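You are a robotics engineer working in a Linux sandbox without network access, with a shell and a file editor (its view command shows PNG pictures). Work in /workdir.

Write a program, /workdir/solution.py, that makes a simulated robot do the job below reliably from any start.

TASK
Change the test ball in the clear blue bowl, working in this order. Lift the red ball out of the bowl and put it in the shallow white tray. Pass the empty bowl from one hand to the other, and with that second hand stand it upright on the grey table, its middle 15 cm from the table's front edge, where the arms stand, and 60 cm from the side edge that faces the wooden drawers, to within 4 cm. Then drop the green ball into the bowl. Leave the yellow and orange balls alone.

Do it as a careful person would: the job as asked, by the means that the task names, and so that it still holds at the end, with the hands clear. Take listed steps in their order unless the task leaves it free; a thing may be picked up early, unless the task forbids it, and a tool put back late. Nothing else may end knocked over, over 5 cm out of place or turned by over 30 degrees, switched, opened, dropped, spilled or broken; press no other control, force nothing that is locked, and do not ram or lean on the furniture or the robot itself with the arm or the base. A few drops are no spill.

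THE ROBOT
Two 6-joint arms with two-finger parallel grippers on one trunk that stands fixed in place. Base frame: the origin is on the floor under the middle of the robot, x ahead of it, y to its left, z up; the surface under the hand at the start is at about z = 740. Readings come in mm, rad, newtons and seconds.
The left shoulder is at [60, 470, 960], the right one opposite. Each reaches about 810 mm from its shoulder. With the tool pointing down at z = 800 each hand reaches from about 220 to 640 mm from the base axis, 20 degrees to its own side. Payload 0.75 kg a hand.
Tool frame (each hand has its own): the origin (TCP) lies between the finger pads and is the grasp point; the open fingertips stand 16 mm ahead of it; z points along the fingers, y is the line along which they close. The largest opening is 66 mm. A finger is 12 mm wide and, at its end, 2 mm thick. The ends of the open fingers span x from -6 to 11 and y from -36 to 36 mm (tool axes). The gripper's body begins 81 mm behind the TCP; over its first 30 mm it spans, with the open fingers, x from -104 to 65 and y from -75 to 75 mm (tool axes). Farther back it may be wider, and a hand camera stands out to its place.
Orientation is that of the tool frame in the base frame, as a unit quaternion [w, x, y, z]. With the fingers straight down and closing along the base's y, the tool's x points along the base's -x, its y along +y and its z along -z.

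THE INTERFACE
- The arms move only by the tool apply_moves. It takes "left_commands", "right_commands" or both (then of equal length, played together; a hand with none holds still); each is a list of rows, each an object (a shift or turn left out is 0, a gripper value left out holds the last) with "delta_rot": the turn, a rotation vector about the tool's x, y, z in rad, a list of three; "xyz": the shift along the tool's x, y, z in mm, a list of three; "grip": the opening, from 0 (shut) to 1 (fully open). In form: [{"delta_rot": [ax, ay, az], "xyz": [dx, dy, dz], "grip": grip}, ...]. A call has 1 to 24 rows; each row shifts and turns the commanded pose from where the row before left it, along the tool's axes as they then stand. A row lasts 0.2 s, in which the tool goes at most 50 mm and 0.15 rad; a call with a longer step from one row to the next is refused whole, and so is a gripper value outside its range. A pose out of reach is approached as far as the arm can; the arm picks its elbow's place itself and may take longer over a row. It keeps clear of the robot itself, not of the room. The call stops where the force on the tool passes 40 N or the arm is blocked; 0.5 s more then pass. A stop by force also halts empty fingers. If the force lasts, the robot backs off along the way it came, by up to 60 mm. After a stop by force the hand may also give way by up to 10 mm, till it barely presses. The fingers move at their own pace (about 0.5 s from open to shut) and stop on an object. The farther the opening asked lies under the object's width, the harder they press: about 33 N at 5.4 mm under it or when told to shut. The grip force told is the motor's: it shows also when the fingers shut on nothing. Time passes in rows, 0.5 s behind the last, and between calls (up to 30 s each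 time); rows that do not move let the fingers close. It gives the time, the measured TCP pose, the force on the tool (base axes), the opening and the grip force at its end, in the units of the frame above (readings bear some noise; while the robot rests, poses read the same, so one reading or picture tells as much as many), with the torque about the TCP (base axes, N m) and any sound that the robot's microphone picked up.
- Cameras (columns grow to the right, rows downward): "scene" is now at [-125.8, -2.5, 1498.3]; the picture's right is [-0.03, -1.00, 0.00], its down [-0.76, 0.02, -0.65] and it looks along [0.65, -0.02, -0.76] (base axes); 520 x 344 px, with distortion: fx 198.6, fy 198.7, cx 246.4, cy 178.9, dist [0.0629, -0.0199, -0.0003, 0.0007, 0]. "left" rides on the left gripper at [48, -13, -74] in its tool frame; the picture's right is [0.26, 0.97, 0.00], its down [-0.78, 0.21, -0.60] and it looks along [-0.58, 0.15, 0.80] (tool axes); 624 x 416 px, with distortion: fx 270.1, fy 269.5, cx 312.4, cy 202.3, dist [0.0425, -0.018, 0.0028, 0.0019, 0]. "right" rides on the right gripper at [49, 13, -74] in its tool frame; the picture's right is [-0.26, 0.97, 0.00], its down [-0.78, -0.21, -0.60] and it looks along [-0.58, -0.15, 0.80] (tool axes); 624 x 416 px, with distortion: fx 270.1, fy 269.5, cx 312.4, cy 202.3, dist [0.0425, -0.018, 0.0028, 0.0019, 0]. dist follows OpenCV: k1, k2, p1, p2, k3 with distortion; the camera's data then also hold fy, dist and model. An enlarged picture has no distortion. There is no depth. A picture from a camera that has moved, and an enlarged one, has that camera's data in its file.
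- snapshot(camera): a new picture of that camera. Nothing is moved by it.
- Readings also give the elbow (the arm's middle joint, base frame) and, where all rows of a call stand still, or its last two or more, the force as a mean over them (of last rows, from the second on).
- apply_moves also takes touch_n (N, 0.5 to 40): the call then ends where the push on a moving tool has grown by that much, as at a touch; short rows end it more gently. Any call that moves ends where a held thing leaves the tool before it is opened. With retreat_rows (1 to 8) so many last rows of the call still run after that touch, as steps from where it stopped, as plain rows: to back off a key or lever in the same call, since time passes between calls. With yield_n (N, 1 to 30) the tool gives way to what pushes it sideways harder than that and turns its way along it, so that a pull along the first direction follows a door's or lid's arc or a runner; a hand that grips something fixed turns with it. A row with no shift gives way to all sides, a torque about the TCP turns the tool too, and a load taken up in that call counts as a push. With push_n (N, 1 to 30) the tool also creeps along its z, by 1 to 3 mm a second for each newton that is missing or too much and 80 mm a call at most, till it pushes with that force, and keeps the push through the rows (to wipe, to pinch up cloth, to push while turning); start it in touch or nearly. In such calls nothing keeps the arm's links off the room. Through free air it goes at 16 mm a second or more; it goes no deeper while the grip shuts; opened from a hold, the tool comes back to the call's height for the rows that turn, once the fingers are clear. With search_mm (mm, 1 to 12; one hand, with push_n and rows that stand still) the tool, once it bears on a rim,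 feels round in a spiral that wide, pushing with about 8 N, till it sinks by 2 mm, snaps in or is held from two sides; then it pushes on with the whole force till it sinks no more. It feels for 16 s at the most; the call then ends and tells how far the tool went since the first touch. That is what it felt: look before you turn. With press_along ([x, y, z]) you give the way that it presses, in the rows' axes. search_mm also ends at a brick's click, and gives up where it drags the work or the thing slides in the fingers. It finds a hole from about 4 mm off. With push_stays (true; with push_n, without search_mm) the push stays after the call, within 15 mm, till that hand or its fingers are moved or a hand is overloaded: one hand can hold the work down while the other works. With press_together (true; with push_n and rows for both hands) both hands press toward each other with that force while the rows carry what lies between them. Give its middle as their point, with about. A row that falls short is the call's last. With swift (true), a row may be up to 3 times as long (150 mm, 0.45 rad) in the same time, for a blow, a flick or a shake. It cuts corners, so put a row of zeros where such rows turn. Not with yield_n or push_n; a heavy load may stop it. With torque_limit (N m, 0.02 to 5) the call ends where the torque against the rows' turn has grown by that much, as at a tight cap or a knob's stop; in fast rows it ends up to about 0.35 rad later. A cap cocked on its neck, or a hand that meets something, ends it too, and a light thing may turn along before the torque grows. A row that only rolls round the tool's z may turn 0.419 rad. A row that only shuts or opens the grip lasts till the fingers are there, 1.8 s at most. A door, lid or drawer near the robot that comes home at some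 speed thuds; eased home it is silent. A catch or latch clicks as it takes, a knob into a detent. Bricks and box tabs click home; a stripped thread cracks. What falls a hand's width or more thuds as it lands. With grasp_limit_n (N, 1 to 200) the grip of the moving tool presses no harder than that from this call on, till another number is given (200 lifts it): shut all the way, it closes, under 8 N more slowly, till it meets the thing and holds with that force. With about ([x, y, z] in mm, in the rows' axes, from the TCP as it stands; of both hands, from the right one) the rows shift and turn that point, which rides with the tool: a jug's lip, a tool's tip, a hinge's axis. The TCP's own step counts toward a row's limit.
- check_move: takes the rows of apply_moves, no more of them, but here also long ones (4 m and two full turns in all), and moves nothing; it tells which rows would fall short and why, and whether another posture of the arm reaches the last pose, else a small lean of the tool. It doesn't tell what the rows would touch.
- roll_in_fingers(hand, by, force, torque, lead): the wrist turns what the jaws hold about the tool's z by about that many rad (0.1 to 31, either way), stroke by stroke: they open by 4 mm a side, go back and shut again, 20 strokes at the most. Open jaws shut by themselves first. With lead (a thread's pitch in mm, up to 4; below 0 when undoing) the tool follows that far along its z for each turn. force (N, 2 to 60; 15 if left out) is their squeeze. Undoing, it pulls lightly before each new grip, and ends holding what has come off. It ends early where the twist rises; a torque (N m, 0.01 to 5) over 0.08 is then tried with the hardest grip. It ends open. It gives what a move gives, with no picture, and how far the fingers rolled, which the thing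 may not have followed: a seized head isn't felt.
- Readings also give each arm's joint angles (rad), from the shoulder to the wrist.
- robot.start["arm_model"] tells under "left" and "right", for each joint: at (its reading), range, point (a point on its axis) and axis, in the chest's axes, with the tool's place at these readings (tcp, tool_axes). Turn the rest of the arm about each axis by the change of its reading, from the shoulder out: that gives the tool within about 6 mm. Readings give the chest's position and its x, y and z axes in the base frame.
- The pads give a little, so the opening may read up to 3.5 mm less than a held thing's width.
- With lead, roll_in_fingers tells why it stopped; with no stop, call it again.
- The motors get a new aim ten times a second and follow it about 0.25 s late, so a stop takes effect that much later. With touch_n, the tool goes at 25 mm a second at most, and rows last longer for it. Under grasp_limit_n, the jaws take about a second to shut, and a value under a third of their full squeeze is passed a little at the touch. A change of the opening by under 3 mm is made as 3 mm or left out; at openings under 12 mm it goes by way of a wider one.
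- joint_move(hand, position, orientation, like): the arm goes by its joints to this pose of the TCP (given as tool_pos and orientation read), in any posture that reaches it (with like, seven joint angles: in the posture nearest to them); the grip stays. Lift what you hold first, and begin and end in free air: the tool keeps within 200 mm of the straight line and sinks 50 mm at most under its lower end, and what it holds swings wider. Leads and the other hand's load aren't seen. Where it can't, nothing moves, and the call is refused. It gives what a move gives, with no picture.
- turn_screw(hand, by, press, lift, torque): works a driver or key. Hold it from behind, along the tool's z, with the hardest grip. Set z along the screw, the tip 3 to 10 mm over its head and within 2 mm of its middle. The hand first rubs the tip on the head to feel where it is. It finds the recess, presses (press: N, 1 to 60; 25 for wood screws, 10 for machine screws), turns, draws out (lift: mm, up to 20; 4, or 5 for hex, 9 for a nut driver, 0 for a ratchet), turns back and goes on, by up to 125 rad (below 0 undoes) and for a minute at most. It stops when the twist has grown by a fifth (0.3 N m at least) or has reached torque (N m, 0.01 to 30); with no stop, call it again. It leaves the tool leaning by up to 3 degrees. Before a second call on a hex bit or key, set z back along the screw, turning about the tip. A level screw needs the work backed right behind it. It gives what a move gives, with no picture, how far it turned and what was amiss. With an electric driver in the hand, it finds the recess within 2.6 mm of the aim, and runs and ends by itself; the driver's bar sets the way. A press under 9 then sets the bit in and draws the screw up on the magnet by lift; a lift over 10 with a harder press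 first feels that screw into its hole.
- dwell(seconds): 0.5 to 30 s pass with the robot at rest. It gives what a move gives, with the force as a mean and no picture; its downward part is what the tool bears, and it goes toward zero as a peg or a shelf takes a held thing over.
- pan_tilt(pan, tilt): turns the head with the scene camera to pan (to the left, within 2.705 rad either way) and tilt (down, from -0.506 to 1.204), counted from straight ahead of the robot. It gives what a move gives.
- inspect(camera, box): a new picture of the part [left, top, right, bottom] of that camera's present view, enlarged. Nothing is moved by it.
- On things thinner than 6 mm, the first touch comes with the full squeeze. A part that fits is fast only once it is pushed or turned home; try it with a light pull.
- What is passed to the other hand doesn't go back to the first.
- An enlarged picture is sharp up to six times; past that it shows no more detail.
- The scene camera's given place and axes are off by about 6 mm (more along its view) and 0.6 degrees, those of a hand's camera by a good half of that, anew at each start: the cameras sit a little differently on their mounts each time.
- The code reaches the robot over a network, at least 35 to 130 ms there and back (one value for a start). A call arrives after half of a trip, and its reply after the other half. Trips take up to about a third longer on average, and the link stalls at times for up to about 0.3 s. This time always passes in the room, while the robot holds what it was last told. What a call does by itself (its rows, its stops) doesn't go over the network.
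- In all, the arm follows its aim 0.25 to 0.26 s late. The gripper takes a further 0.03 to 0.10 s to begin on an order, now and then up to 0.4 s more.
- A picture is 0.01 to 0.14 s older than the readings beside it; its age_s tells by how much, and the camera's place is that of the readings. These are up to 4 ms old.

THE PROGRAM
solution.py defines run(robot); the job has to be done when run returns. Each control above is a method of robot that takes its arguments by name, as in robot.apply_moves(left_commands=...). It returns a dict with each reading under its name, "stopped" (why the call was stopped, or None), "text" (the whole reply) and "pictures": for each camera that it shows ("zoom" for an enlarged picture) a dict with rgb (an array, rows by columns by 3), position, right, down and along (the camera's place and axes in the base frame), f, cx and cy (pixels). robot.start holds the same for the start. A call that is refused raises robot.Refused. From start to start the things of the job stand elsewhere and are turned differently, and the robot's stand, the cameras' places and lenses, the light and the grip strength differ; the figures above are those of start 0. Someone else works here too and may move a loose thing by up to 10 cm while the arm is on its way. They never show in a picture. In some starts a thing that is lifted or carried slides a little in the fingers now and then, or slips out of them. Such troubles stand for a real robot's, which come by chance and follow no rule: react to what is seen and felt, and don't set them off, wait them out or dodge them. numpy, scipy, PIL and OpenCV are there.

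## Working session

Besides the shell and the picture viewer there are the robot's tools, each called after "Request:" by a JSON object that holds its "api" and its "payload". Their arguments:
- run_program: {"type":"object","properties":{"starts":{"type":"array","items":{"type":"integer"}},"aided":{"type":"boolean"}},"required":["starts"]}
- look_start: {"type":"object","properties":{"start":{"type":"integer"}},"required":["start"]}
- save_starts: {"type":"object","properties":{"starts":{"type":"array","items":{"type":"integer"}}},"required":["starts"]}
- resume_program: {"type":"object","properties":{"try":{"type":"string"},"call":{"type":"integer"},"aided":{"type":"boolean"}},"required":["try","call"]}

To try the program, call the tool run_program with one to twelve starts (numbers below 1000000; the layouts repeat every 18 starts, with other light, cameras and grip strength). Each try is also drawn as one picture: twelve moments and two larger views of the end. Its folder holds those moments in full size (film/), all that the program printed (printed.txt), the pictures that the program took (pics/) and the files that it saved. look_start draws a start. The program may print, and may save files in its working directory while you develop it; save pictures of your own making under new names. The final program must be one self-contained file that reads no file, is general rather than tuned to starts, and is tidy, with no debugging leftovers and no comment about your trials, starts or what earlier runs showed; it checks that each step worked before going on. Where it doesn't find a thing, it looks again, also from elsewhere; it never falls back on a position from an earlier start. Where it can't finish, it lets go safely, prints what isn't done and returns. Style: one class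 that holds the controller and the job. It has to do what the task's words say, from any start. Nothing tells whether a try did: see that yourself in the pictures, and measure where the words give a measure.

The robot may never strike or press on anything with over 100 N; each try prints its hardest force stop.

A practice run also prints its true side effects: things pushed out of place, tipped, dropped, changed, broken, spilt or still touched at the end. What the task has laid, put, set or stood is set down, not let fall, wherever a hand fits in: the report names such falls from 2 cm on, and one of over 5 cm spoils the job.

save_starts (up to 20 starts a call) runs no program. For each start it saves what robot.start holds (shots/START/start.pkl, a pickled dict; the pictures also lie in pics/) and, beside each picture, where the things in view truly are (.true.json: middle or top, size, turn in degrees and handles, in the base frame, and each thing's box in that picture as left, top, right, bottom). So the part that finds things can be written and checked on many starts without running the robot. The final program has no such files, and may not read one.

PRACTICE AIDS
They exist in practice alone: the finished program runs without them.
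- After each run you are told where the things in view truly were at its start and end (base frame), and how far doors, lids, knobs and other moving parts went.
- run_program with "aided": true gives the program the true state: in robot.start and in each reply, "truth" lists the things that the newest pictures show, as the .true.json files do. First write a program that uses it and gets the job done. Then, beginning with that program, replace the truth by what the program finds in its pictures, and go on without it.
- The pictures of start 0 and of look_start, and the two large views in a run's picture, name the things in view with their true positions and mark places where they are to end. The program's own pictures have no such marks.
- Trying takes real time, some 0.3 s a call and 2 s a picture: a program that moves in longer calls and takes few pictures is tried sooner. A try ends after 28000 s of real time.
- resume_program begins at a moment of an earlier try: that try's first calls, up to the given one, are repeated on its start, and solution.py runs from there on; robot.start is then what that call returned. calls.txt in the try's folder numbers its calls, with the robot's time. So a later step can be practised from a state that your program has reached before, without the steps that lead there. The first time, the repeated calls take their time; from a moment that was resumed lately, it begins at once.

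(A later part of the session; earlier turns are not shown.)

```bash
        """An enlarged picture of the part of the table between low and high."""
        pixels = project(self.head, grid(*zip(low[:2], high[:2]), (TABLE_Z, TABLE_Z + 90)))
        size = np.array(self.head.rgb.shape[1::-1])
        box = np.r_[np.clip(pixels.min(0), 0, size - 40), np.clip(pixels.max(0), 40, size)]
        return make_view(self.robot.inspect(camera="scene", box=[int(v) for v in box])["pictures"]["zoom"])

    def view_pose(self, hand, point, yaw):
        """A pose from which the hand's camera has point between the open fingers, or None."""
        away = unit(at_height(point - self.shoulder[hand], 0))
        for lean in (0.0, 0.15, 0.3, 0.45, 0.6):
            axes = turn(lean * np.cross(away, UP)) @ tool_axes(yaw)
            pose = point - axes @ [-55, 0, 160], axes
            if self.strain(hand, pose) < 6:
                return pose
        return None

    def look_from(self, hand, pose):
        self.set_opening(hand, FULL_OPENING)
        self.travel(hand, pose)
        return self.look(hand)

    @staticmethod
    def lying_balls(view, colour, floor):
        """Balls that lie on the table, or on a floor that high above it, placed by that height."""
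        balls = []
        for ball in find_balls(view, colour):
            centre = on_plane(view, ball.ray, TABLE_Z + floor + BALL_R)
            ratio = np.linalg.norm(ball.centre - view.position) / np.linalg.norm(centre - view.position)
            if 0.75 < ratio < 1.3 and 100 < centre[0] < 850 and abs(centre[1]) < 800:
                balls.append(SimpleNamespace(centre=centre, score=ball.score))
        return balls

    def collect(self, view, low, high, found):
        """Add to found what the view shows, and keep the better sight of each thing."""
        middle, span = (np.array(low) + high) / 2, (np.array(high) - low) / 2
        doubt = 6 if hasattr(view, "tool") else 0
        sights = [("bowl", find_bowl(view, standing_bowl(middle).rim, UP, span, doubt, 0.08)),
                  ("tray", find_tray(view, low, high))]
        sights += [(colour, ball) for colour in COLOURS for ball in self.lying_balls(view, colour, FLOOR / 2)]
        for name, thing in sights:
            if thing and (name not in found or thing.score > found[name].score):
                found[name] = thing

    def survey(self):
        """Find all things with the scene camera, and with the hands' cameras what it doesn't show."""
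        for hand in SIDE:
            self.park(hand)
        found, needed = {}, {"bowl", "tray", "red", "green"}
        for y, always in ((-300, True), (180, True), (600, False)):
            if always or needed - set(found):
                low, high = (190, y - 320), (700, y + 320)
                self.collect(self.head_view(low, high), low, high, found)
        spots = [place_of(self.things[name]) for name in sorted(needed - set(found)) if name in self.things]
        spots += [np.array([x, y, TABLE_Z]) for x in (430, 300) for y in (100, -130, 350, -350)]
        for spot in spots:
            missing, hand = needed - set(found), "left" if spot[1] > 0 else "right"
            pose = self.view_pose(hand, at_height(spot, TABLE_Z + RIM_H), -0.7 * SIDE[hand])
            if missing and pose:
                seen = {}
                self.collect(self.look_from(hand, pose), spot[:2] - 180, spot[:2] + 180, seen)
                found = {**seen, **found}
                self.park(hand)
        self.things.update(found)
        if needed - set(found):
            raise RuntimeError("not found: " + ", ".join(sorted(needed - set(found))))
        for colour in set(COLOURS) & set(found):
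            inside = self.in_bowl(colour) or self.in_tray(colour)
            self.things[colour].centre[2] = TABLE_Z + BALL_R + FLOOR * inside

    def measure_side_edge(self):
        for x in (450, 600, 330):
            anchor, outward = np.array([x, 0, TABLE_Z]), np.array([0, -1.0, 0])
            view = self.head_view((x - 230, -780), (x + 230, -220))
            edge = find_edge(view, anchor, outward, (220, 780), 420, 0.25)
            if edge:
                self.side = edge.normal, edge.normal @ anchor + edge.distance
                return
        raise RuntimeError("the table's side edge wasn't found")

    def measure_front_edge(self):
        """The robot's stand can hide this edge from the scene camera. So a hand's camera looks
        back at it, with the bowl in view as level and landmark."""
        outward = np.cross(self.side[0], UP)
        near = "left" if self.things["bowl"].rim[1] > 0 else "right"
        for yaw, hand in itertools.product((2.1, 2.5, 1.7), (near, OTHER[near])):
            rim = self.things["bowl"].rim
            pose = self.view_pose(hand, rim, -yaw * SIDE[hand])
            if pose is None:
                continue
            view = self.look_from(hand, pose)
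            seen = find_bowl(view, rim, UP, (120, 120), 12, 0.1)
            self.park(hand)
            landmark = self.bowl_from_head(standing_bowl(rim), 120, 0)
            if landmark:
                self.things["bowl"] = landmark
            if not seen or not landmark or level_distance(seen.rim, landmark.rim) > 45 or level_distance(rim, landmark.rim) > 6:
                continue
            level = swing(seen.axis, UP)
            view.position, view.axes = landmark.rim + level @ (view.position - seen.rim), level @ view.axes
            edge = find_edge(view, landmark.rim, outward, (45, 360), 600, 0.15)
            if edge:
                self.front = outward, outward @ landmark.rim + edge.distance
                return
        raise RuntimeError("the table's front edge wasn't found")

    def bowl_from_head(self, expected, span, height_doubt):
        view = self.head_view(expected.rim - span - 75, expected.rim + span + 75)
        return find_bowl(view, expected.rim, expected.axis, (span, span), height_doubt, 0.08)

    def ball_in_hand(self, hand, view):
        """The middle of the held ball in the tool frame."""
        self.check_grip(hand)
        for ball in find_balls(view, self.held[hand]):
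            seat = (ball.centre - view.tool[0]) @ view.tool[1]
            if np.linalg.norm(seat - BALL_SEAT) < 20:
                return seat
        return BALL_SEAT

    def bowl_in_hand(self, hand, expected):
        """The held bowl in the tool frame, given as it was last known there."""
        self.check_grip(hand)
        view = self.look(hand)
        position, axes = view.tool
        for span, tilt_doubt in ((8, 0.08), (28, 0.25)):
            bowl = find_bowl(view, position + axes @ expected.rim, axes @ expected.axis, (span, span), span, tilt_doubt)
            if bowl:
                return SimpleNamespace(rim=(bowl.rim - position) @ axes, axis=bowl.axis @ axes)
        raise RuntimeError(f"the bowl isn't seen in the {hand} hand")

    # ------------------------------------------------------------ the state of the job

    def in_bowl(self, colour):
        return level_distance(self.things[colour].centre, self.things["bowl"].rim) < RING_R + 8

    def in_tray(self, colour):
        return tray_inset(self.things["tray"], self.things[colour].centre) > 0

    def mark(self):
        """The place asked for the bowl."""
        edges = np.array([self.front[0][:2], self.side[0][:2]])
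        return at_height(np.linalg.solve(edges, [self.front[1] - FROM_FRONT, self.side[1] - FROM_SIDE]), TABLE_Z)

    def bowl_stands(self):
        bowl = self.things["bowl"]
        return self.second_hand and level_distance(bowl.rim, self.mark()) < 24 and bowl.axis[2] > 0.97

    def left_to_do(self):
        """The steps that are not done, in their order."""
        known = self.front and {"bowl", "tray", "red", "green"} <= set(self.things)
        done = {"put the red ball in the tray": known and self.in_tray("red"),
                "pass the bowl to the other hand": self.second_hand,
                "stand the bowl on its mark": known and self.bowl_stands(),
                "drop the green ball into the bowl": known and self.in_bowl("green")}
        return [step for step in done if not done[step]]

    def room(self, points, *but):
        """Distance, seen from above, from points to the nearest thing or edge of the table."""
        gaps = [limit - points @ normal for normal, limit in (self.front, self.side)]
        for name, thing in self.things.items():
            if name == "tray" and name not in but:
                gaps.append(-tray_inset(thing, points))
            elif name not in but:
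                gaps.append(level_distance(points, place_of(thing)) - (RIM_R if name == "bowl" else BALL_R))
        return np.min(gaps, 0)

    def free_spot(self, near, room, *but):
        """The spot next to near that has that much room and is clear of the bowl's mark."""
        spots = at_height(near, TABLE_Z) + grid(steps(200, 10), steps(250, 10), [0])
        lack = np.maximum(room - self.room(spots, *but), 0) + np.maximum(np.abs(spots[:, 0] - 390) - 90, 0)
        if "bowl" not in but:
            lack += np.maximum(RIM_R + room - level_distance(spots, self.mark()), 0)
        return spots[(10 * lack + level_distance(spots, near)).argmin()]

    # ------------------------------------------------------------ the balls

    def ball_grip(self, hand, centre, colour):
        """(cost, axes) of the best way for the hand to reach a ball at centre, along its fingers."""
        points = hand_points(hand, BALL_OPENING) - BALL_SEAT
        sweep = np.vstack([points - [0, 0, back] for back in (0, 5, 30, 60, 90)])
        ball_path = np.outer(np.arange(20, 100, 10), -UP)
        near = {name: thing for name, thing in self.things.items()
                if name != colour and level_distance(place_of(thing), centre) < 240}
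        arm = centre - self.shoulder[hand]
        options = []
        for yaw, pitch, roll in grid(np.arctan2(arm[1], arm[0]) + steps(2.34, 0.26), np.arange(-4, 7) * 0.13, steps(0.13, 0.13)):
            axes = tool_axes(yaw, pitch, roll)
            pose = centre - axes @ BALL_SEAT, axes
            cost = max(self.strain(hand, pose), self.strain(hand, backed(pose, STANDOFF)))
            options.append((cost + 6 * pitch ** 2 + 60 * roll ** 2, axes))
        best = np.inf, None
        for cost, axes in sorted(options, key=lambda option: option[0]):
            if cost >= best[0]:
                break
            gap = min([gap_to(name, thing, centre + sweep @ axes.T).min() for name, thing in near.items()]
                      + [gap_to(name, thing, centre + ball_path @ axes.T).min() - BALL_R + 4 for name, thing in near.items()]
                      + [(points[len(points) // 2:] @ axes.T)[:, 2].min() + BALL_R])
            cost += (max(11 - gap, 0) / 2) ** 2
            if cost < best[0]:
                best = cost, axes
        return best

    def ball_site(self, site, colour):
        """Where the middle of the ball is to rest in the tray, in the bowl or on the table."""
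        if site == "bowl":
            return at_height(self.things["bowl"].rim, TABLE_Z + FLOOR + BALL_R)
        if site == "table":
            return self.free_spot(self.things[colour].centre, 60, colour) + BALL_R * UP
        tray = self.things["tray"]
        spots = tray.centre + grid(steps(24, 4), steps(8, 4), [FLOOR + BALL_R]) @ turn(tray.angle * UP).T
        gaps = [tray_inset(tray, spots)] + [0.8 * gap_to(name, thing, spots) for name, thing in self.things.items()
                                            if name in COLOURS and name != colour]
        return spots[(np.min(gaps, 0) + 0.05 * np.minimum(gaps, 60).sum(0)).argmax()]

    def shift_ball(self, colour, site):
        start, end = self.things[colour].centre, self.ball_site(site, colour)
        grips = {hand: self.ball_grip(hand, start, colour) for hand in SIDE}
        costs = {hand: grips[hand][0] + self.ball_grip(hand, end, colour)[0] for hand in SIDE}
        hand = min(costs, key=costs.get)
        if not np.isfinite(costs[hand]):
            hand, site = min(grips, key=lambda hand: grips[hand][0]), "table"
            if not np.isfinite(grips[hand][0]):
                raise RuntimeError(f"the {colour} ball is out of reach")
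        self.pick_ball(hand, colour, grips[hand][1])
        self.put_ball(hand, site)

    def pick_ball(self, hand, colour, axes):
        centre = self.things[colour].centre
        self.set_opening(hand, BALL_OPENING)
        self.travel(hand, backed((centre - axes @ BALL_SEAT, axes), STANDOFF))
        for allowed in (35,) + (15,) * 11:
            view = self.look(hand)
            balls = [ball.centre for ball in find_balls(view, colour) if np.linalg.norm(ball.centre - centre) < allowed]
            if not balls:
                raise RuntimeError(f"the {colour} ball isn't where it was seen")
            centre = balls[0]
            offset = (centre - view.tool[0]) @ view.tool[1] - BALL_SEAT
            if np.all(np.abs(offset) < [2, 3, 2]):
                break
            standoff = 55 if offset[2] > 85 else 24 if offset[2] > 40 or np.hypot(*offset[:2]) > 5.5 else 0
            self.move(hand, (self.aim[hand][0] + view.tool[1] @ (offset - [0, 0, standoff]), self.aim[hand][1]), stride=12.0)
        else:
            raise RuntimeError(f"the fingers didn't get round the {colour} ball")
        self.grasp(hand, colour)
        self.withdraw(hand, 90)
        self.check_grip(hand)

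    def find_site(self, view, site):
        """Note where the hand's camera shows the tray or the bowl. Returns how far that is from
        where it was thought to be, or None if it isn't seen."""
        if site == "table":
            return 0.0
        known = place_of(self.things[site])
        if site == "bowl":
            seen = find_bowl(view, known, UP, (120, 120), 12, 0.08)
        else:
            seen = find_tray(view, known - 120, known + 120)
            for colour in ("yellow", "orange"):
                for ball in self.lying_balls(view, colour, FLOOR):
                    self.things[colour] = ball
        if seen is None:
            return None
        self.things[site] = seen
        return level_distance(place_of(seen), known)

    def put_ball(self, hand, site):
        colour, standoff = self.held[hand], STANDOFF - 10
        for _ in range(6):
            centre = self.ball_site(site, colour)
            axes = self.ball_grip(hand, centre, colour)[1]
            if axes is None:
                raise RuntimeError(f"the {site} is out of the {hand} hand's reach")
            self.travel(hand, backed((centre - axes @ BALL_SEAT, axes), standoff))
            view = self.look(hand)
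            seat = self.ball_in_hand(hand, view)
            moved = self.find_site(view, site)
            if moved is None:
                standoff = min(standoff + 45, 200)
            elif moved < 30:
                break
        else:
            raise RuntimeError(f"the {site} isn't seen from the {hand} hand")
        centre = self.ball_site(site, colour)
        self.nudge(hand, backed((centre - axes @ seat, axes), 50))
        view = self.look(hand)
        seat = self.ball_in_hand(hand, view)
        rest = centre - axes @ seat
        self.nudge(hand, backed((rest, axes), 16))
        if site == "bowl":
            self.settle(hand, (rest + 9 * UP, axes))
        else:
            self.settle(hand, (rest + 14 * UP, axes))
            self.lower(hand, self.pose(hand)[0][2] - rest[2])
        self.check_grip(hand)
        self.release(hand, BALL_OPENING)
        self.withdraw(hand, 90)

    # ------------------------------------------------------------ the bowl

    def best_rim_grip(self, hand, bowl, pitch):
        """(cost, azimuth) of the easiest grip with that pitch."""
        def cost(azimuth):
            pose = rim_grip(hand, bowl, azimuth, pitch)
            return (max(self.strain(hand, pose), self.strain(hand, backed(pose, STANDOFF)))
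                    + 4 * (azimuth - SIDE[hand] * np.pi / 2) ** 2)

        return min((cost(azimuth), azimuth) for azimuth in SIDE[hand] * np.arange(0.8, 2.8, 0.15))

    def plan_pass(self):
        """Which hand takes the bowl first, the pitch of both grips, and where and along which line
        the hands meet. The pitches differ so that the grippers' bodies pass each other."""
        start, mark = self.things["bowl"].rim, self.mark()
        pitches = np.arange(-2, 4) * 0.27
        picks = {(hand, pitch): self.best_rim_grip(hand, standing_bowl(start), pitch)[0] for hand in SIDE for pitch in pitches}
        puts = {(hand, pitch): self.best_rim_grip(hand, standing_bowl(mark), pitch)[0] for hand in SIDE for pitch in pitches}
        pairs = sorted((picks[first, one] + puts[OTHER[first], two] + 8 * (one ** 2 + two ** 2) + (two > one), first, one, two)
                       for first in SIDE for one in pitches for two in pitches if 0.5 < abs(one - two) < 0.9)
        best = np.inf, None
        for base_cost, first, one, two in pairs[:4]:
            for spot in grid(np.arange(305, 520, 20), np.arange(-120, 150, 20), [TABLE_Z]):
                way = np.vstack([np.linspace(start, spot, 12)[4:], np.linspace(spot, mark, 12)[:-4]])
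                cost = (base_cost + (level_distance(start, spot) + level_distance(spot, mark)) / 100
                        + (max(62 - self.room(way, "bowl").min(), 0) / 12) ** 2
                        + (max(85 - self.room(spot, "bowl"), 0) / 12) ** 2)
                if cost >= best[0]:
                    continue
                bowl = standing_bowl(spot, CARRY_H)
                for skew in (0.0, -0.3, 0.3):
                    azimuth = SIDE[first] * np.pi / 2 + skew
                    taking = rim_grip(OTHER[first], bowl, azimuth + np.pi, two)
                    total = (cost + 3 * skew ** 2 + self.strain(first, rim_grip(first, bowl, azimuth, one))
                             + max(self.strain(OTHER[first], taking), self.strain(OTHER[first], backed(taking, STANDOFF))))
                    if total < best[0]:
                        best = total, (first, one, two, spot, azimuth)
        if best[1] is None:
            raise RuntimeError("the bowl is out of reach")
        return best[1]

    def take_rim(self, hand, bowl, azimuth, pitch):
        """Close the hand on the bowl's wall. Returns the bowl in the tool frame."""
        self.set_opening(hand, RIM_OPENING)
        self.travel(hand, backed(rim_grip(hand, bowl, azimuth, pitch), STANDOFF))
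        for span in (36,) + (12,) * 7:
            view = self.look(hand)
            bowl = find_bowl(view, bowl.rim, bowl.axis, (span, span), 12, 0.08)
            if bowl is None:
                raise RuntimeError(f"the {hand} hand doesn't see the bowl where it was")
            target = rim_grip(hand, bowl, azimuth, pitch)
            offset = (target[0] - view.tool[0]) @ view.tool[1]
            if np.all(np.abs(offset) < [4, 3, 3.5]):
                break
            self.nudge(hand, backed(target, 50 if offset[2] > 80 or np.hypot(*offset[:2]) > 14 else 0))
        else:
            raise RuntimeError(f"the {hand} hand didn't get round the bowl's rim")
        self.grasp(hand, "bowl")
        return SimpleNamespace(rim=(bowl.rim - view.tool[0]) @ view.tool[1], axis=bowl.axis @ view.tool[1])

    def lift_bowl(self, hand, pitch):
        azimuth = self.best_rim_grip(hand, standing_bowl(self.things["bowl"].rim), pitch)[1]
        in_hand = self.take_rim(hand, standing_bowl(self.things["bowl"].rim), azimuth, pitch)
        self.move(hand, (self.pose(hand)[0] + (CARRY_H + FRICTION_LAG) * UP, self.aim[hand][1]), stride=10.0)
        return self.bowl_in_hand(hand, in_hand)

    def holding_pose(self, hand, in_hand, rim, azimuth=None):
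        """The pose that holds the bowl upright with its rim's middle there, from the side of azimuth."""
        axes = self.pose(hand)[1]
        axes = swing(axes @ in_hand.axis, UP) @ axes
        if azimuth is not None:
            side = -axes @ in_hand.rim
            axes = turn((azimuth - np.arctan2(side[1], side[0])) * UP) @ axes
        return rim - axes @ in_hand.rim, axes

    def carry_bowl(self, hand, in_hand, place, azimuth):
        target = self.holding_pose(hand, in_hand, standing_bowl(place, CARRY_H).rim, azimuth)
        self.nudge(hand, target, stride=18.0)
        self.settle(hand, target, 5.0)
        return self.bowl_in_hand(hand, in_hand)

    def pass_bowl(self):
        first, first_pitch, second_pitch, spot, azimuth = self.plan_pass()
        second = OTHER[first]
        in_first = self.carry_bowl(first, self.lift_bowl(first, first_pitch), spot, azimuth)
        position, axes = self.pose(first)
        bowl = SimpleNamespace(rim=position + axes @ in_first.rim, axis=axes @ in_first.axis)
        in_second = self.take_rim(second, bowl, azimuth + np.pi, second_pitch)
        self.check_grip(first)
        self.second_hand = second
        self.release(first, RIM_OPENING)
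        self.withdraw(first, 90)
        self.park(first)
        self.stand_bowl(second, self.bowl_in_hand(second, in_second), second_pitch)

    def restand_bowl(self):
        hand, places = self.second_hand, (self.things["bowl"].rim, self.mark())
        cost, pitch = min((sum(self.best_rim_grip(hand, standing_bowl(place), pitch)[0] for place in places)
                           + 8 * pitch ** 2, pitch) for pitch in np.arange(-1, 4) * 0.27)
        if not np.isfinite(cost):
            raise RuntimeError(f"the bowl is out of the {hand} hand's reach")
        self.stand_bowl(hand, self.lift_bowl(hand, pitch), pitch)

    def stand_bowl(self, hand, in_hand, pitch):
        place = self.mark()
        in_hand = self.carry_bowl(hand, in_hand, place, self.best_rim_grip(hand, standing_bowl(place), pitch)[1])
        position, axes = self.pose(hand)
        rim = position + axes @ in_hand.rim
        seen = self.bowl_from_head(SimpleNamespace(rim=rim, axis=UP), 40, 0)
        if seen:
            rim = rim + at_height(place - seen.rim, 0)
        self.settle(hand, self.holding_pose(hand, in_hand, rim))
        self.set_bowl_down(hand, rim[2] - RIM_H - TABLE_Z)

    def set_bowl_down(self, hand, height):
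        self.lower(hand, height)
        self.release(hand, RIM_OPENING)
        self.withdraw(hand, 80)

    # ------------------------------------------------------------ the job

    def prepare(self):
        for hand in SIDE:
            if hand not in self.mount and self.reading is self.robot.start:
                self.calibrate(hand, self.robot.start["pictures"][hand])
        for hand in SIDE:
            self.park(hand)
            for y in (340, 200, 100):
                if hand not in self.mount:
                    self.travel(hand, (np.array([400, y * SIDE[hand], 900.0]), tool_axes(0)))
                    self.calibrate(hand, self.robot.snapshot(camera=hand)["pictures"][hand])
            self.mount.setdefault(hand, self.told_mount[hand])
        self.reading = self.robot.pan_tilt(pan=-0.1, tilt=0.95)
        self.head = make_view(self.robot.snapshot(camera="scene")["pictures"]["scene"])

    def free_hands(self):
        """Set down what a hand still holds, and draw the hands back."""
        for hand in sorted(SIDE, key=lambda hand: (self.grips(hand), hand == self.second_hand)):
            if self.grips(hand) and self.held[hand] != "bowl":
                self.put_ball(hand, "table")
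            elif self.grips(hand) and not self.grips(OTHER[hand]):
                self.set_bowl_down(hand, self.pose(hand)[0][2] + RIM_DEPTH - RIM_H - TABLE_Z)
            else:
                self.release(hand, BALL_OPENING)
                self.withdraw(hand, max(min(TRAVEL_Z + 40 - self.pose(hand)[0][2], 90), 0))
            self.park(hand)

    def next_step(self):
        if not self.in_tray("red"):
            self.shift_ball("red", "tray")
        elif self.bowl_stands():
            self.shift_ball("green", "bowl")
        elif level_distance(self.things["green"].centre, self.mark()) < 72 and not self.in_bowl("green"):
            self.shift_ball("green", "table")
        elif self.second_hand:
            self.restand_bowl()
        else:
            self.pass_bowl()

    def work(self):
        upset = False
        for _ in range(20):
            try:
                if upset:
                    self.free_hands()
                upset = False
                if self.head is None:
                    self.prepare()
                if self.side is None:
                    self.measure_side_edge()
                self.survey()
                if self.front is None:
                    self.measure_front_edge()
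                if not self.left_to_do():
                    print(f"Done; the bowl stands {level_distance(self.things['bowl'].rim, self.mark()):.0f} mm from its mark.")
                    return
                self.next_step()
            except (RuntimeError, self.robot.Refused) as trouble:
                print("Setback:", trouble)
                upset = True
        print("Not done:", "; ".join(self.left_to_do()))


def run(robot):
    BowlJob(robot).work()
E
cat > dev/p9_debug.py <<'E'


# ---- development wrapper
import pickle, time, functools
_LOG=[]; _F=open('debug.txt','w'); _J=[None]
np.set_printoptions(precision=1,suppress=True,linewidth=250)
def _say(*a):
    print(f"[{_J[0].reading['t']:6.1f} #{_N[0]}]" if _J[0] else '',*a,file=_F,flush=True)
_N=[0]
_mv=make_view
def make_view(p):
    v=_mv(p); v.raw=p['rgb']; v.call=_N[0]; return v
def _fmt(x):
    if isinstance(x,SimpleNamespace): return '<'+' '.join(f"{k}={_fmt(v*57.3 if k in('axis','normal','angle') else v)}" for k,v in vars(x).items() if k!='ray')+'>'
    if isinstance(x,(list,tuple)): return '['+' '.join(_fmt(v) for v in x)+']'
    if isinstance(x,(float,np.floating)): return f'{x:.2f}'
    if isinstance(x,np.ndarray) and x.shape==(3,3): return 'R(x%s z%s)'%(np.array2string(x[:,0],precision=2),np.array2string(x[:,2],precision=2))
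    return str(x)
def _wrap(name):
    f=globals()[name]
    def g(view,*a):
        t=time.process_time(); r=f(view,*a)
        if name!='find_balls' or hasattr(view,'tool'): _say('   ',name,_fmt(a) if name=='find_balls' else '','->',_fmt(r),f'{time.process_time()-t:.1f}s', ('tool '+_fmt(view.tool[0])) if hasattr(view,'tool') else '')
        d={k:v for k,v in vars(view).items() if k not in('rgb','free')}; d['free']=np.packbits(view.free>0.5)
        _LOG.append((name,d,a,r)); return r
    globals()[name]=g
for _n in('find_bowl','find_balls','find_tray','find_edge','fit_mount'): _wrap(_n)
def _trace(name,res=False):
    f=getattr(BowlJob,name)
    def g(self,*a,**k):
        if not res: _say(name,_fmt(a))
        t=time.process_time(); r=f(self,*a,**k)
        if res: _say(name,_fmt(a) if name!='ball_in_hand' else '','=>',_fmt(r),f'{time.process_time()-t:.1f}s')
        if name=='survey': _say('   things',{k:_fmt(v) for k,v in self.things.items()})
        if name=='measure_front_edge': _say('   MARK',self.mark())
        return r
    setattr(BowlJob,name,g)
for _n in('survey','measure_front_edge','shift_ball','pick_ball','put_ball','take_rim','stand_bowl','lower','release','grasp','free_hands','restand_bowl'): _trace(_n)
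for _n in('ball_grip','plan_pass','ball_in_hand','bowl_in_hand'): _trace(_n,True)
class _R:
    def __init__(s,r): s.r=r; s.start=r.start; s.Refused=r.Refused; s.tr={}
    def __getattr__(s,n):
        def g(**k):
            r=getattr(s.r,n)(**k); _N[0]+=1
            if n=='apply_moves':
                h=list(k)[0].split('_')[0]; j=_J[0]
                _say('      move',h,len(k[h+'_commands']),'pos',np.array(r[h+'_tool_pos']),'lag',np.array(r[h+'_tool_pos'])-j.aim[h][0],'F',np.array(r[h+'_wrist_force']),'w',r[h+'_grip_width'],r['stopped'] or '',[l for l in r['text'].split('\n') if not l.startswith(('t:','left_','right_','chest','head','left joints','right joints'))] or '')
            if r.get('truth'):
                t=[(x['name'][:6],x['centre'],x.get('tilt')) for x in r['truth'] if x['name'] in('ball','bowl','ball tray')]
                new=[x for x in t if str(x) not in s.tr]
                for x in new: s.tr[str(x)]=1
                if new: _say('   TRUTH',new)
            return r
        return g
_print=print
def run(robot):
    j=BowlJob(_R(robot)); _J[0]=j
    try: _main(j)
    finally: pickle.dump(_LOG,open('log.pkl','wb'))
def print(*a,**k):
    _print(*a,**k)
    if 'file' not in k: _say('PRINT',*a)
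def _main(j): j.work()
E
cat > dev/e5.py <<'E'
def _main(j):
    j.prepare()
    for f in (j.measure_side_edge,j.survey,j.measure_front_edge):
        try: f()
        except RuntimeError as e: print(e)
    if j.front: print(j.mark())
E
cat > build.sh <<'E'
#!/bin/bash
# usage: build.sh [extra files...]
cd /workdir; cat dev/p1_head.py dev/p2_vision.py dev/p3_shapes.py dev/p4_job.py "$@" > solution.py; python3 -m py_compile solution.py
E
chmod +x build.sh; ./build.sh dev/p9_debug.py dev/e5.py
cat > dev/t8.py <<'E'
exec(open('/workdir/dev/v.py').read())
exec(open('dev/p3_shapes.py').read()+open('dev/p4_job.py').read())
def mk(s):
    d=pickle.load(open(f'shots/{s}/start.pkl','rb')); T=truth(s)
    j=BowlJob(SimpleNamespace(start=d))
    j.things={c:SimpleNamespace(centre=T[c]*1.) for c in COLOURS}; j.things['bowl']=standing_bowl(T['bowl']); j.things['tray']=SimpleNamespace(centre=at_height(T['tray'],740),angle=np.pi/2)
    j.front=np.array([-1.,0,0]),-(T['goal'][0]-150); j.side=np.array([0,-1.,0]),-(T['goal'][1]-600)
    return j,T
def ypr(R):
    if R is None: return None
    return np.round(np.degrees(Rotation.from_matrix(R@DOWN).as_euler('ZYX'))).astype(int).tolist()
if __name__=='__main__':
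  p,R=rim_grip('right',standing_bowl([390,0]),-np.pi/2,0.27); print(p,R[:,2]*10)
  p,R=rim_grip('left',standing_bowl([390,0]),np.pi/2,-0.27); print(p,R[:,2]*10)
  for s in range(18):
    j,T=mk(s); t=time.time(); o=[]
    for h in SIDE:
        a,b=j.ball_grip(h,T['red'],'red'),j.ball_grip(h,j.ball_site('tray','red'),'red'); o.append((round(float(a[0]+b[0]),1),h[0],round(float(a[0]),1),ypr(a[1]),ypr(b[1])))
    j.things['red'].centre=j.ball_site('tray','red')
    pp=j.plan_pass()
    j.things['bowl']=standing_bowl(T['goal']); g=[]
    for h in SIDE:
        a,b=j.ball_grip(h,T['green'],'green'),j.ball_grip(h,j.ball_site('bowl','green'),'green'); g.append((round(float(a[0]+b[0]),1),h[0],ypr(a[1]),ypr(b[1])))
    print(s,min(o),'|',pp[0],round(pp[1],2),round(pp[2],2),pp[3][:2],round(pp[4],1),'|',min(g),round(time.time()-t,1))
E
python3 dev/t8.py
```

```text
/dev/vda        252G  1.6G   80G   2% /
[393.4 -61.4 805.4] [ 2.7  2.8 -9.2]
[393.4  60.9 803.6] [-2.7 -2.8 -9.2]
0 (9.8, 'r', 9.8, [54, -7, 0], [44, 0, 0]) | right 0.27 -0.27 [405.  40.] -1.6 | (6.8, 'l', [-30, 0, 0], [-49, 0, 0]) 1.1
1 (6.8, 'r', 6.8, [43, 0, 0], [42, 0, 0]) | right 0.27 -0.27 [325.   0.] -1.6 | (11.0, 'l', [-66, -7, -7], [-49, 0, 0]) 1.2
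2 (6.8, 'r', 6.8, [54, 0, 0], [42, 0, 0]) | right 0.27 -0.27 [365.   0.] -1.6 | (6.8, 'l', [-28, 0, 0], [-44, 0, 0]) 1.2
3 (8.0, 'r', 7.9, [43, 0, 0], [46, 0, 0]) | right 0.27 -0.27 [345.  20.] -1.6 | (7.0, 'l', [-49, -7, 0], [-35, 0, 0]) 1.0
4 (13.0, 'r', 13.0, [50, -7, 0], [39, 0, 0]) | right 0.27 -0.27 [425.  80.] -1.6 | (13.5, 'l', [7, 0, -7], [-44, 0, 0]) 1.1
5 (6.8, 'r', 6.8, [46, 0, 0], [47, 0, 0]) | right 0.27 -0.27 [425.  80.] -1.6 | (6.9, 'l', [-59, -7, 0], [-44, 0, 0]) 1.1
6 (6.8, 'r', 6.8, [47, 0, 0], [47, 0, 0]) | right 0.27 -0.27 [345.  60.] -1.6 | (7.2, 'l', [-51, -15, 0], [-49, 0, 0]) 1.1
7 (18.5, 'l', 8.0, [-44, 0, 0], [-23, -22, 0]) | right 0.27 -0.27 [425.  80.] -1.6 | (9.0, 'l', [-1, 7, -7], [-35, 0, 0]) 1.1
8 (10.5, 'r', 10.5, [54, -7, 0], [45, 0, 0]) | right 0.27 -0.27 [405.  40.] -1.6 | (6.8, 'l', [-30, 0, 0], [-49, 0, 0]) 1.1
9 (20.5, 'l', 8.5, [-45, -7, 0], [81, 22, -7]) | right 0.27 -0.27 [425.  80.] -1.6 | (6.8, 'l', [-28, 0, 0], [-44, 0, 0]) 1.1
10 (6.9, 'r', 6.8, [37, 0, 0], [49, 0, 0]) | right 0.27 -0.27 [465.  20.] -1.3 | (7.2, 'l', [-59, -15, 0], [-44, 0, 0]) 1.1
11 (7.8, 'l', 6.8, [-43, 0, 0], [-38, -7, 0]) | right 0.54 0.0 [385. 140.] -1.6 | (6.8, 'l', [-14, 0, 0], [-44, 0, 0]) 1.2
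12 (12.6, 'l', 7.2, [-42, 0, 0], [-51, -15, 0]) | right 0.54 0.0 [445. 100.] -1.6 | (6.8, 'l', [-25, 0, 0], [-40, 0, 0]) 1.1
13 (7.1, 'r', 7.1, [42, 0, 0], [44, 0, 0]) | right 0.27 -0.27 [425.  80.] -1.6 | (10.9, 'l', [7, 0, -7], [-44, 0, 0]) 1.1
14 (6.9, 'r', 6.8, [35, 0, 0], [48, 0, 0]) | right 0.27 -0.27 [405.  40.] -1.6 | (8.4, 'l', [-47, -30, 0], [-40, 0, 0]) 1.1
15 (7.3, 'r', 7.2, [49, 0, 0], [38, -7, 0]) | right 0.27 -0.27 [405.  40.] -1.6 | (8.0, 'l', [-11, 0, -7], [-44, 0, 0]) 1.1
16 (6.8, 'r', 6.8, [39, 0, 0], [40, 0, 0]) | right 0.27 -0.27 [385.  20.] -1.6 | (12.5, 'l', [-34, -22, 7], [-44, 0, 0]) 1.1
17 (6.8, 'r', 6.8, [54, 0, 0], [42, 0, 0]) | right 0.27 -0.27 [365.   0.] -1.6 | (6.8, 'l', [-43, 0, 0], [-49, 0, 0]) 1.2
```

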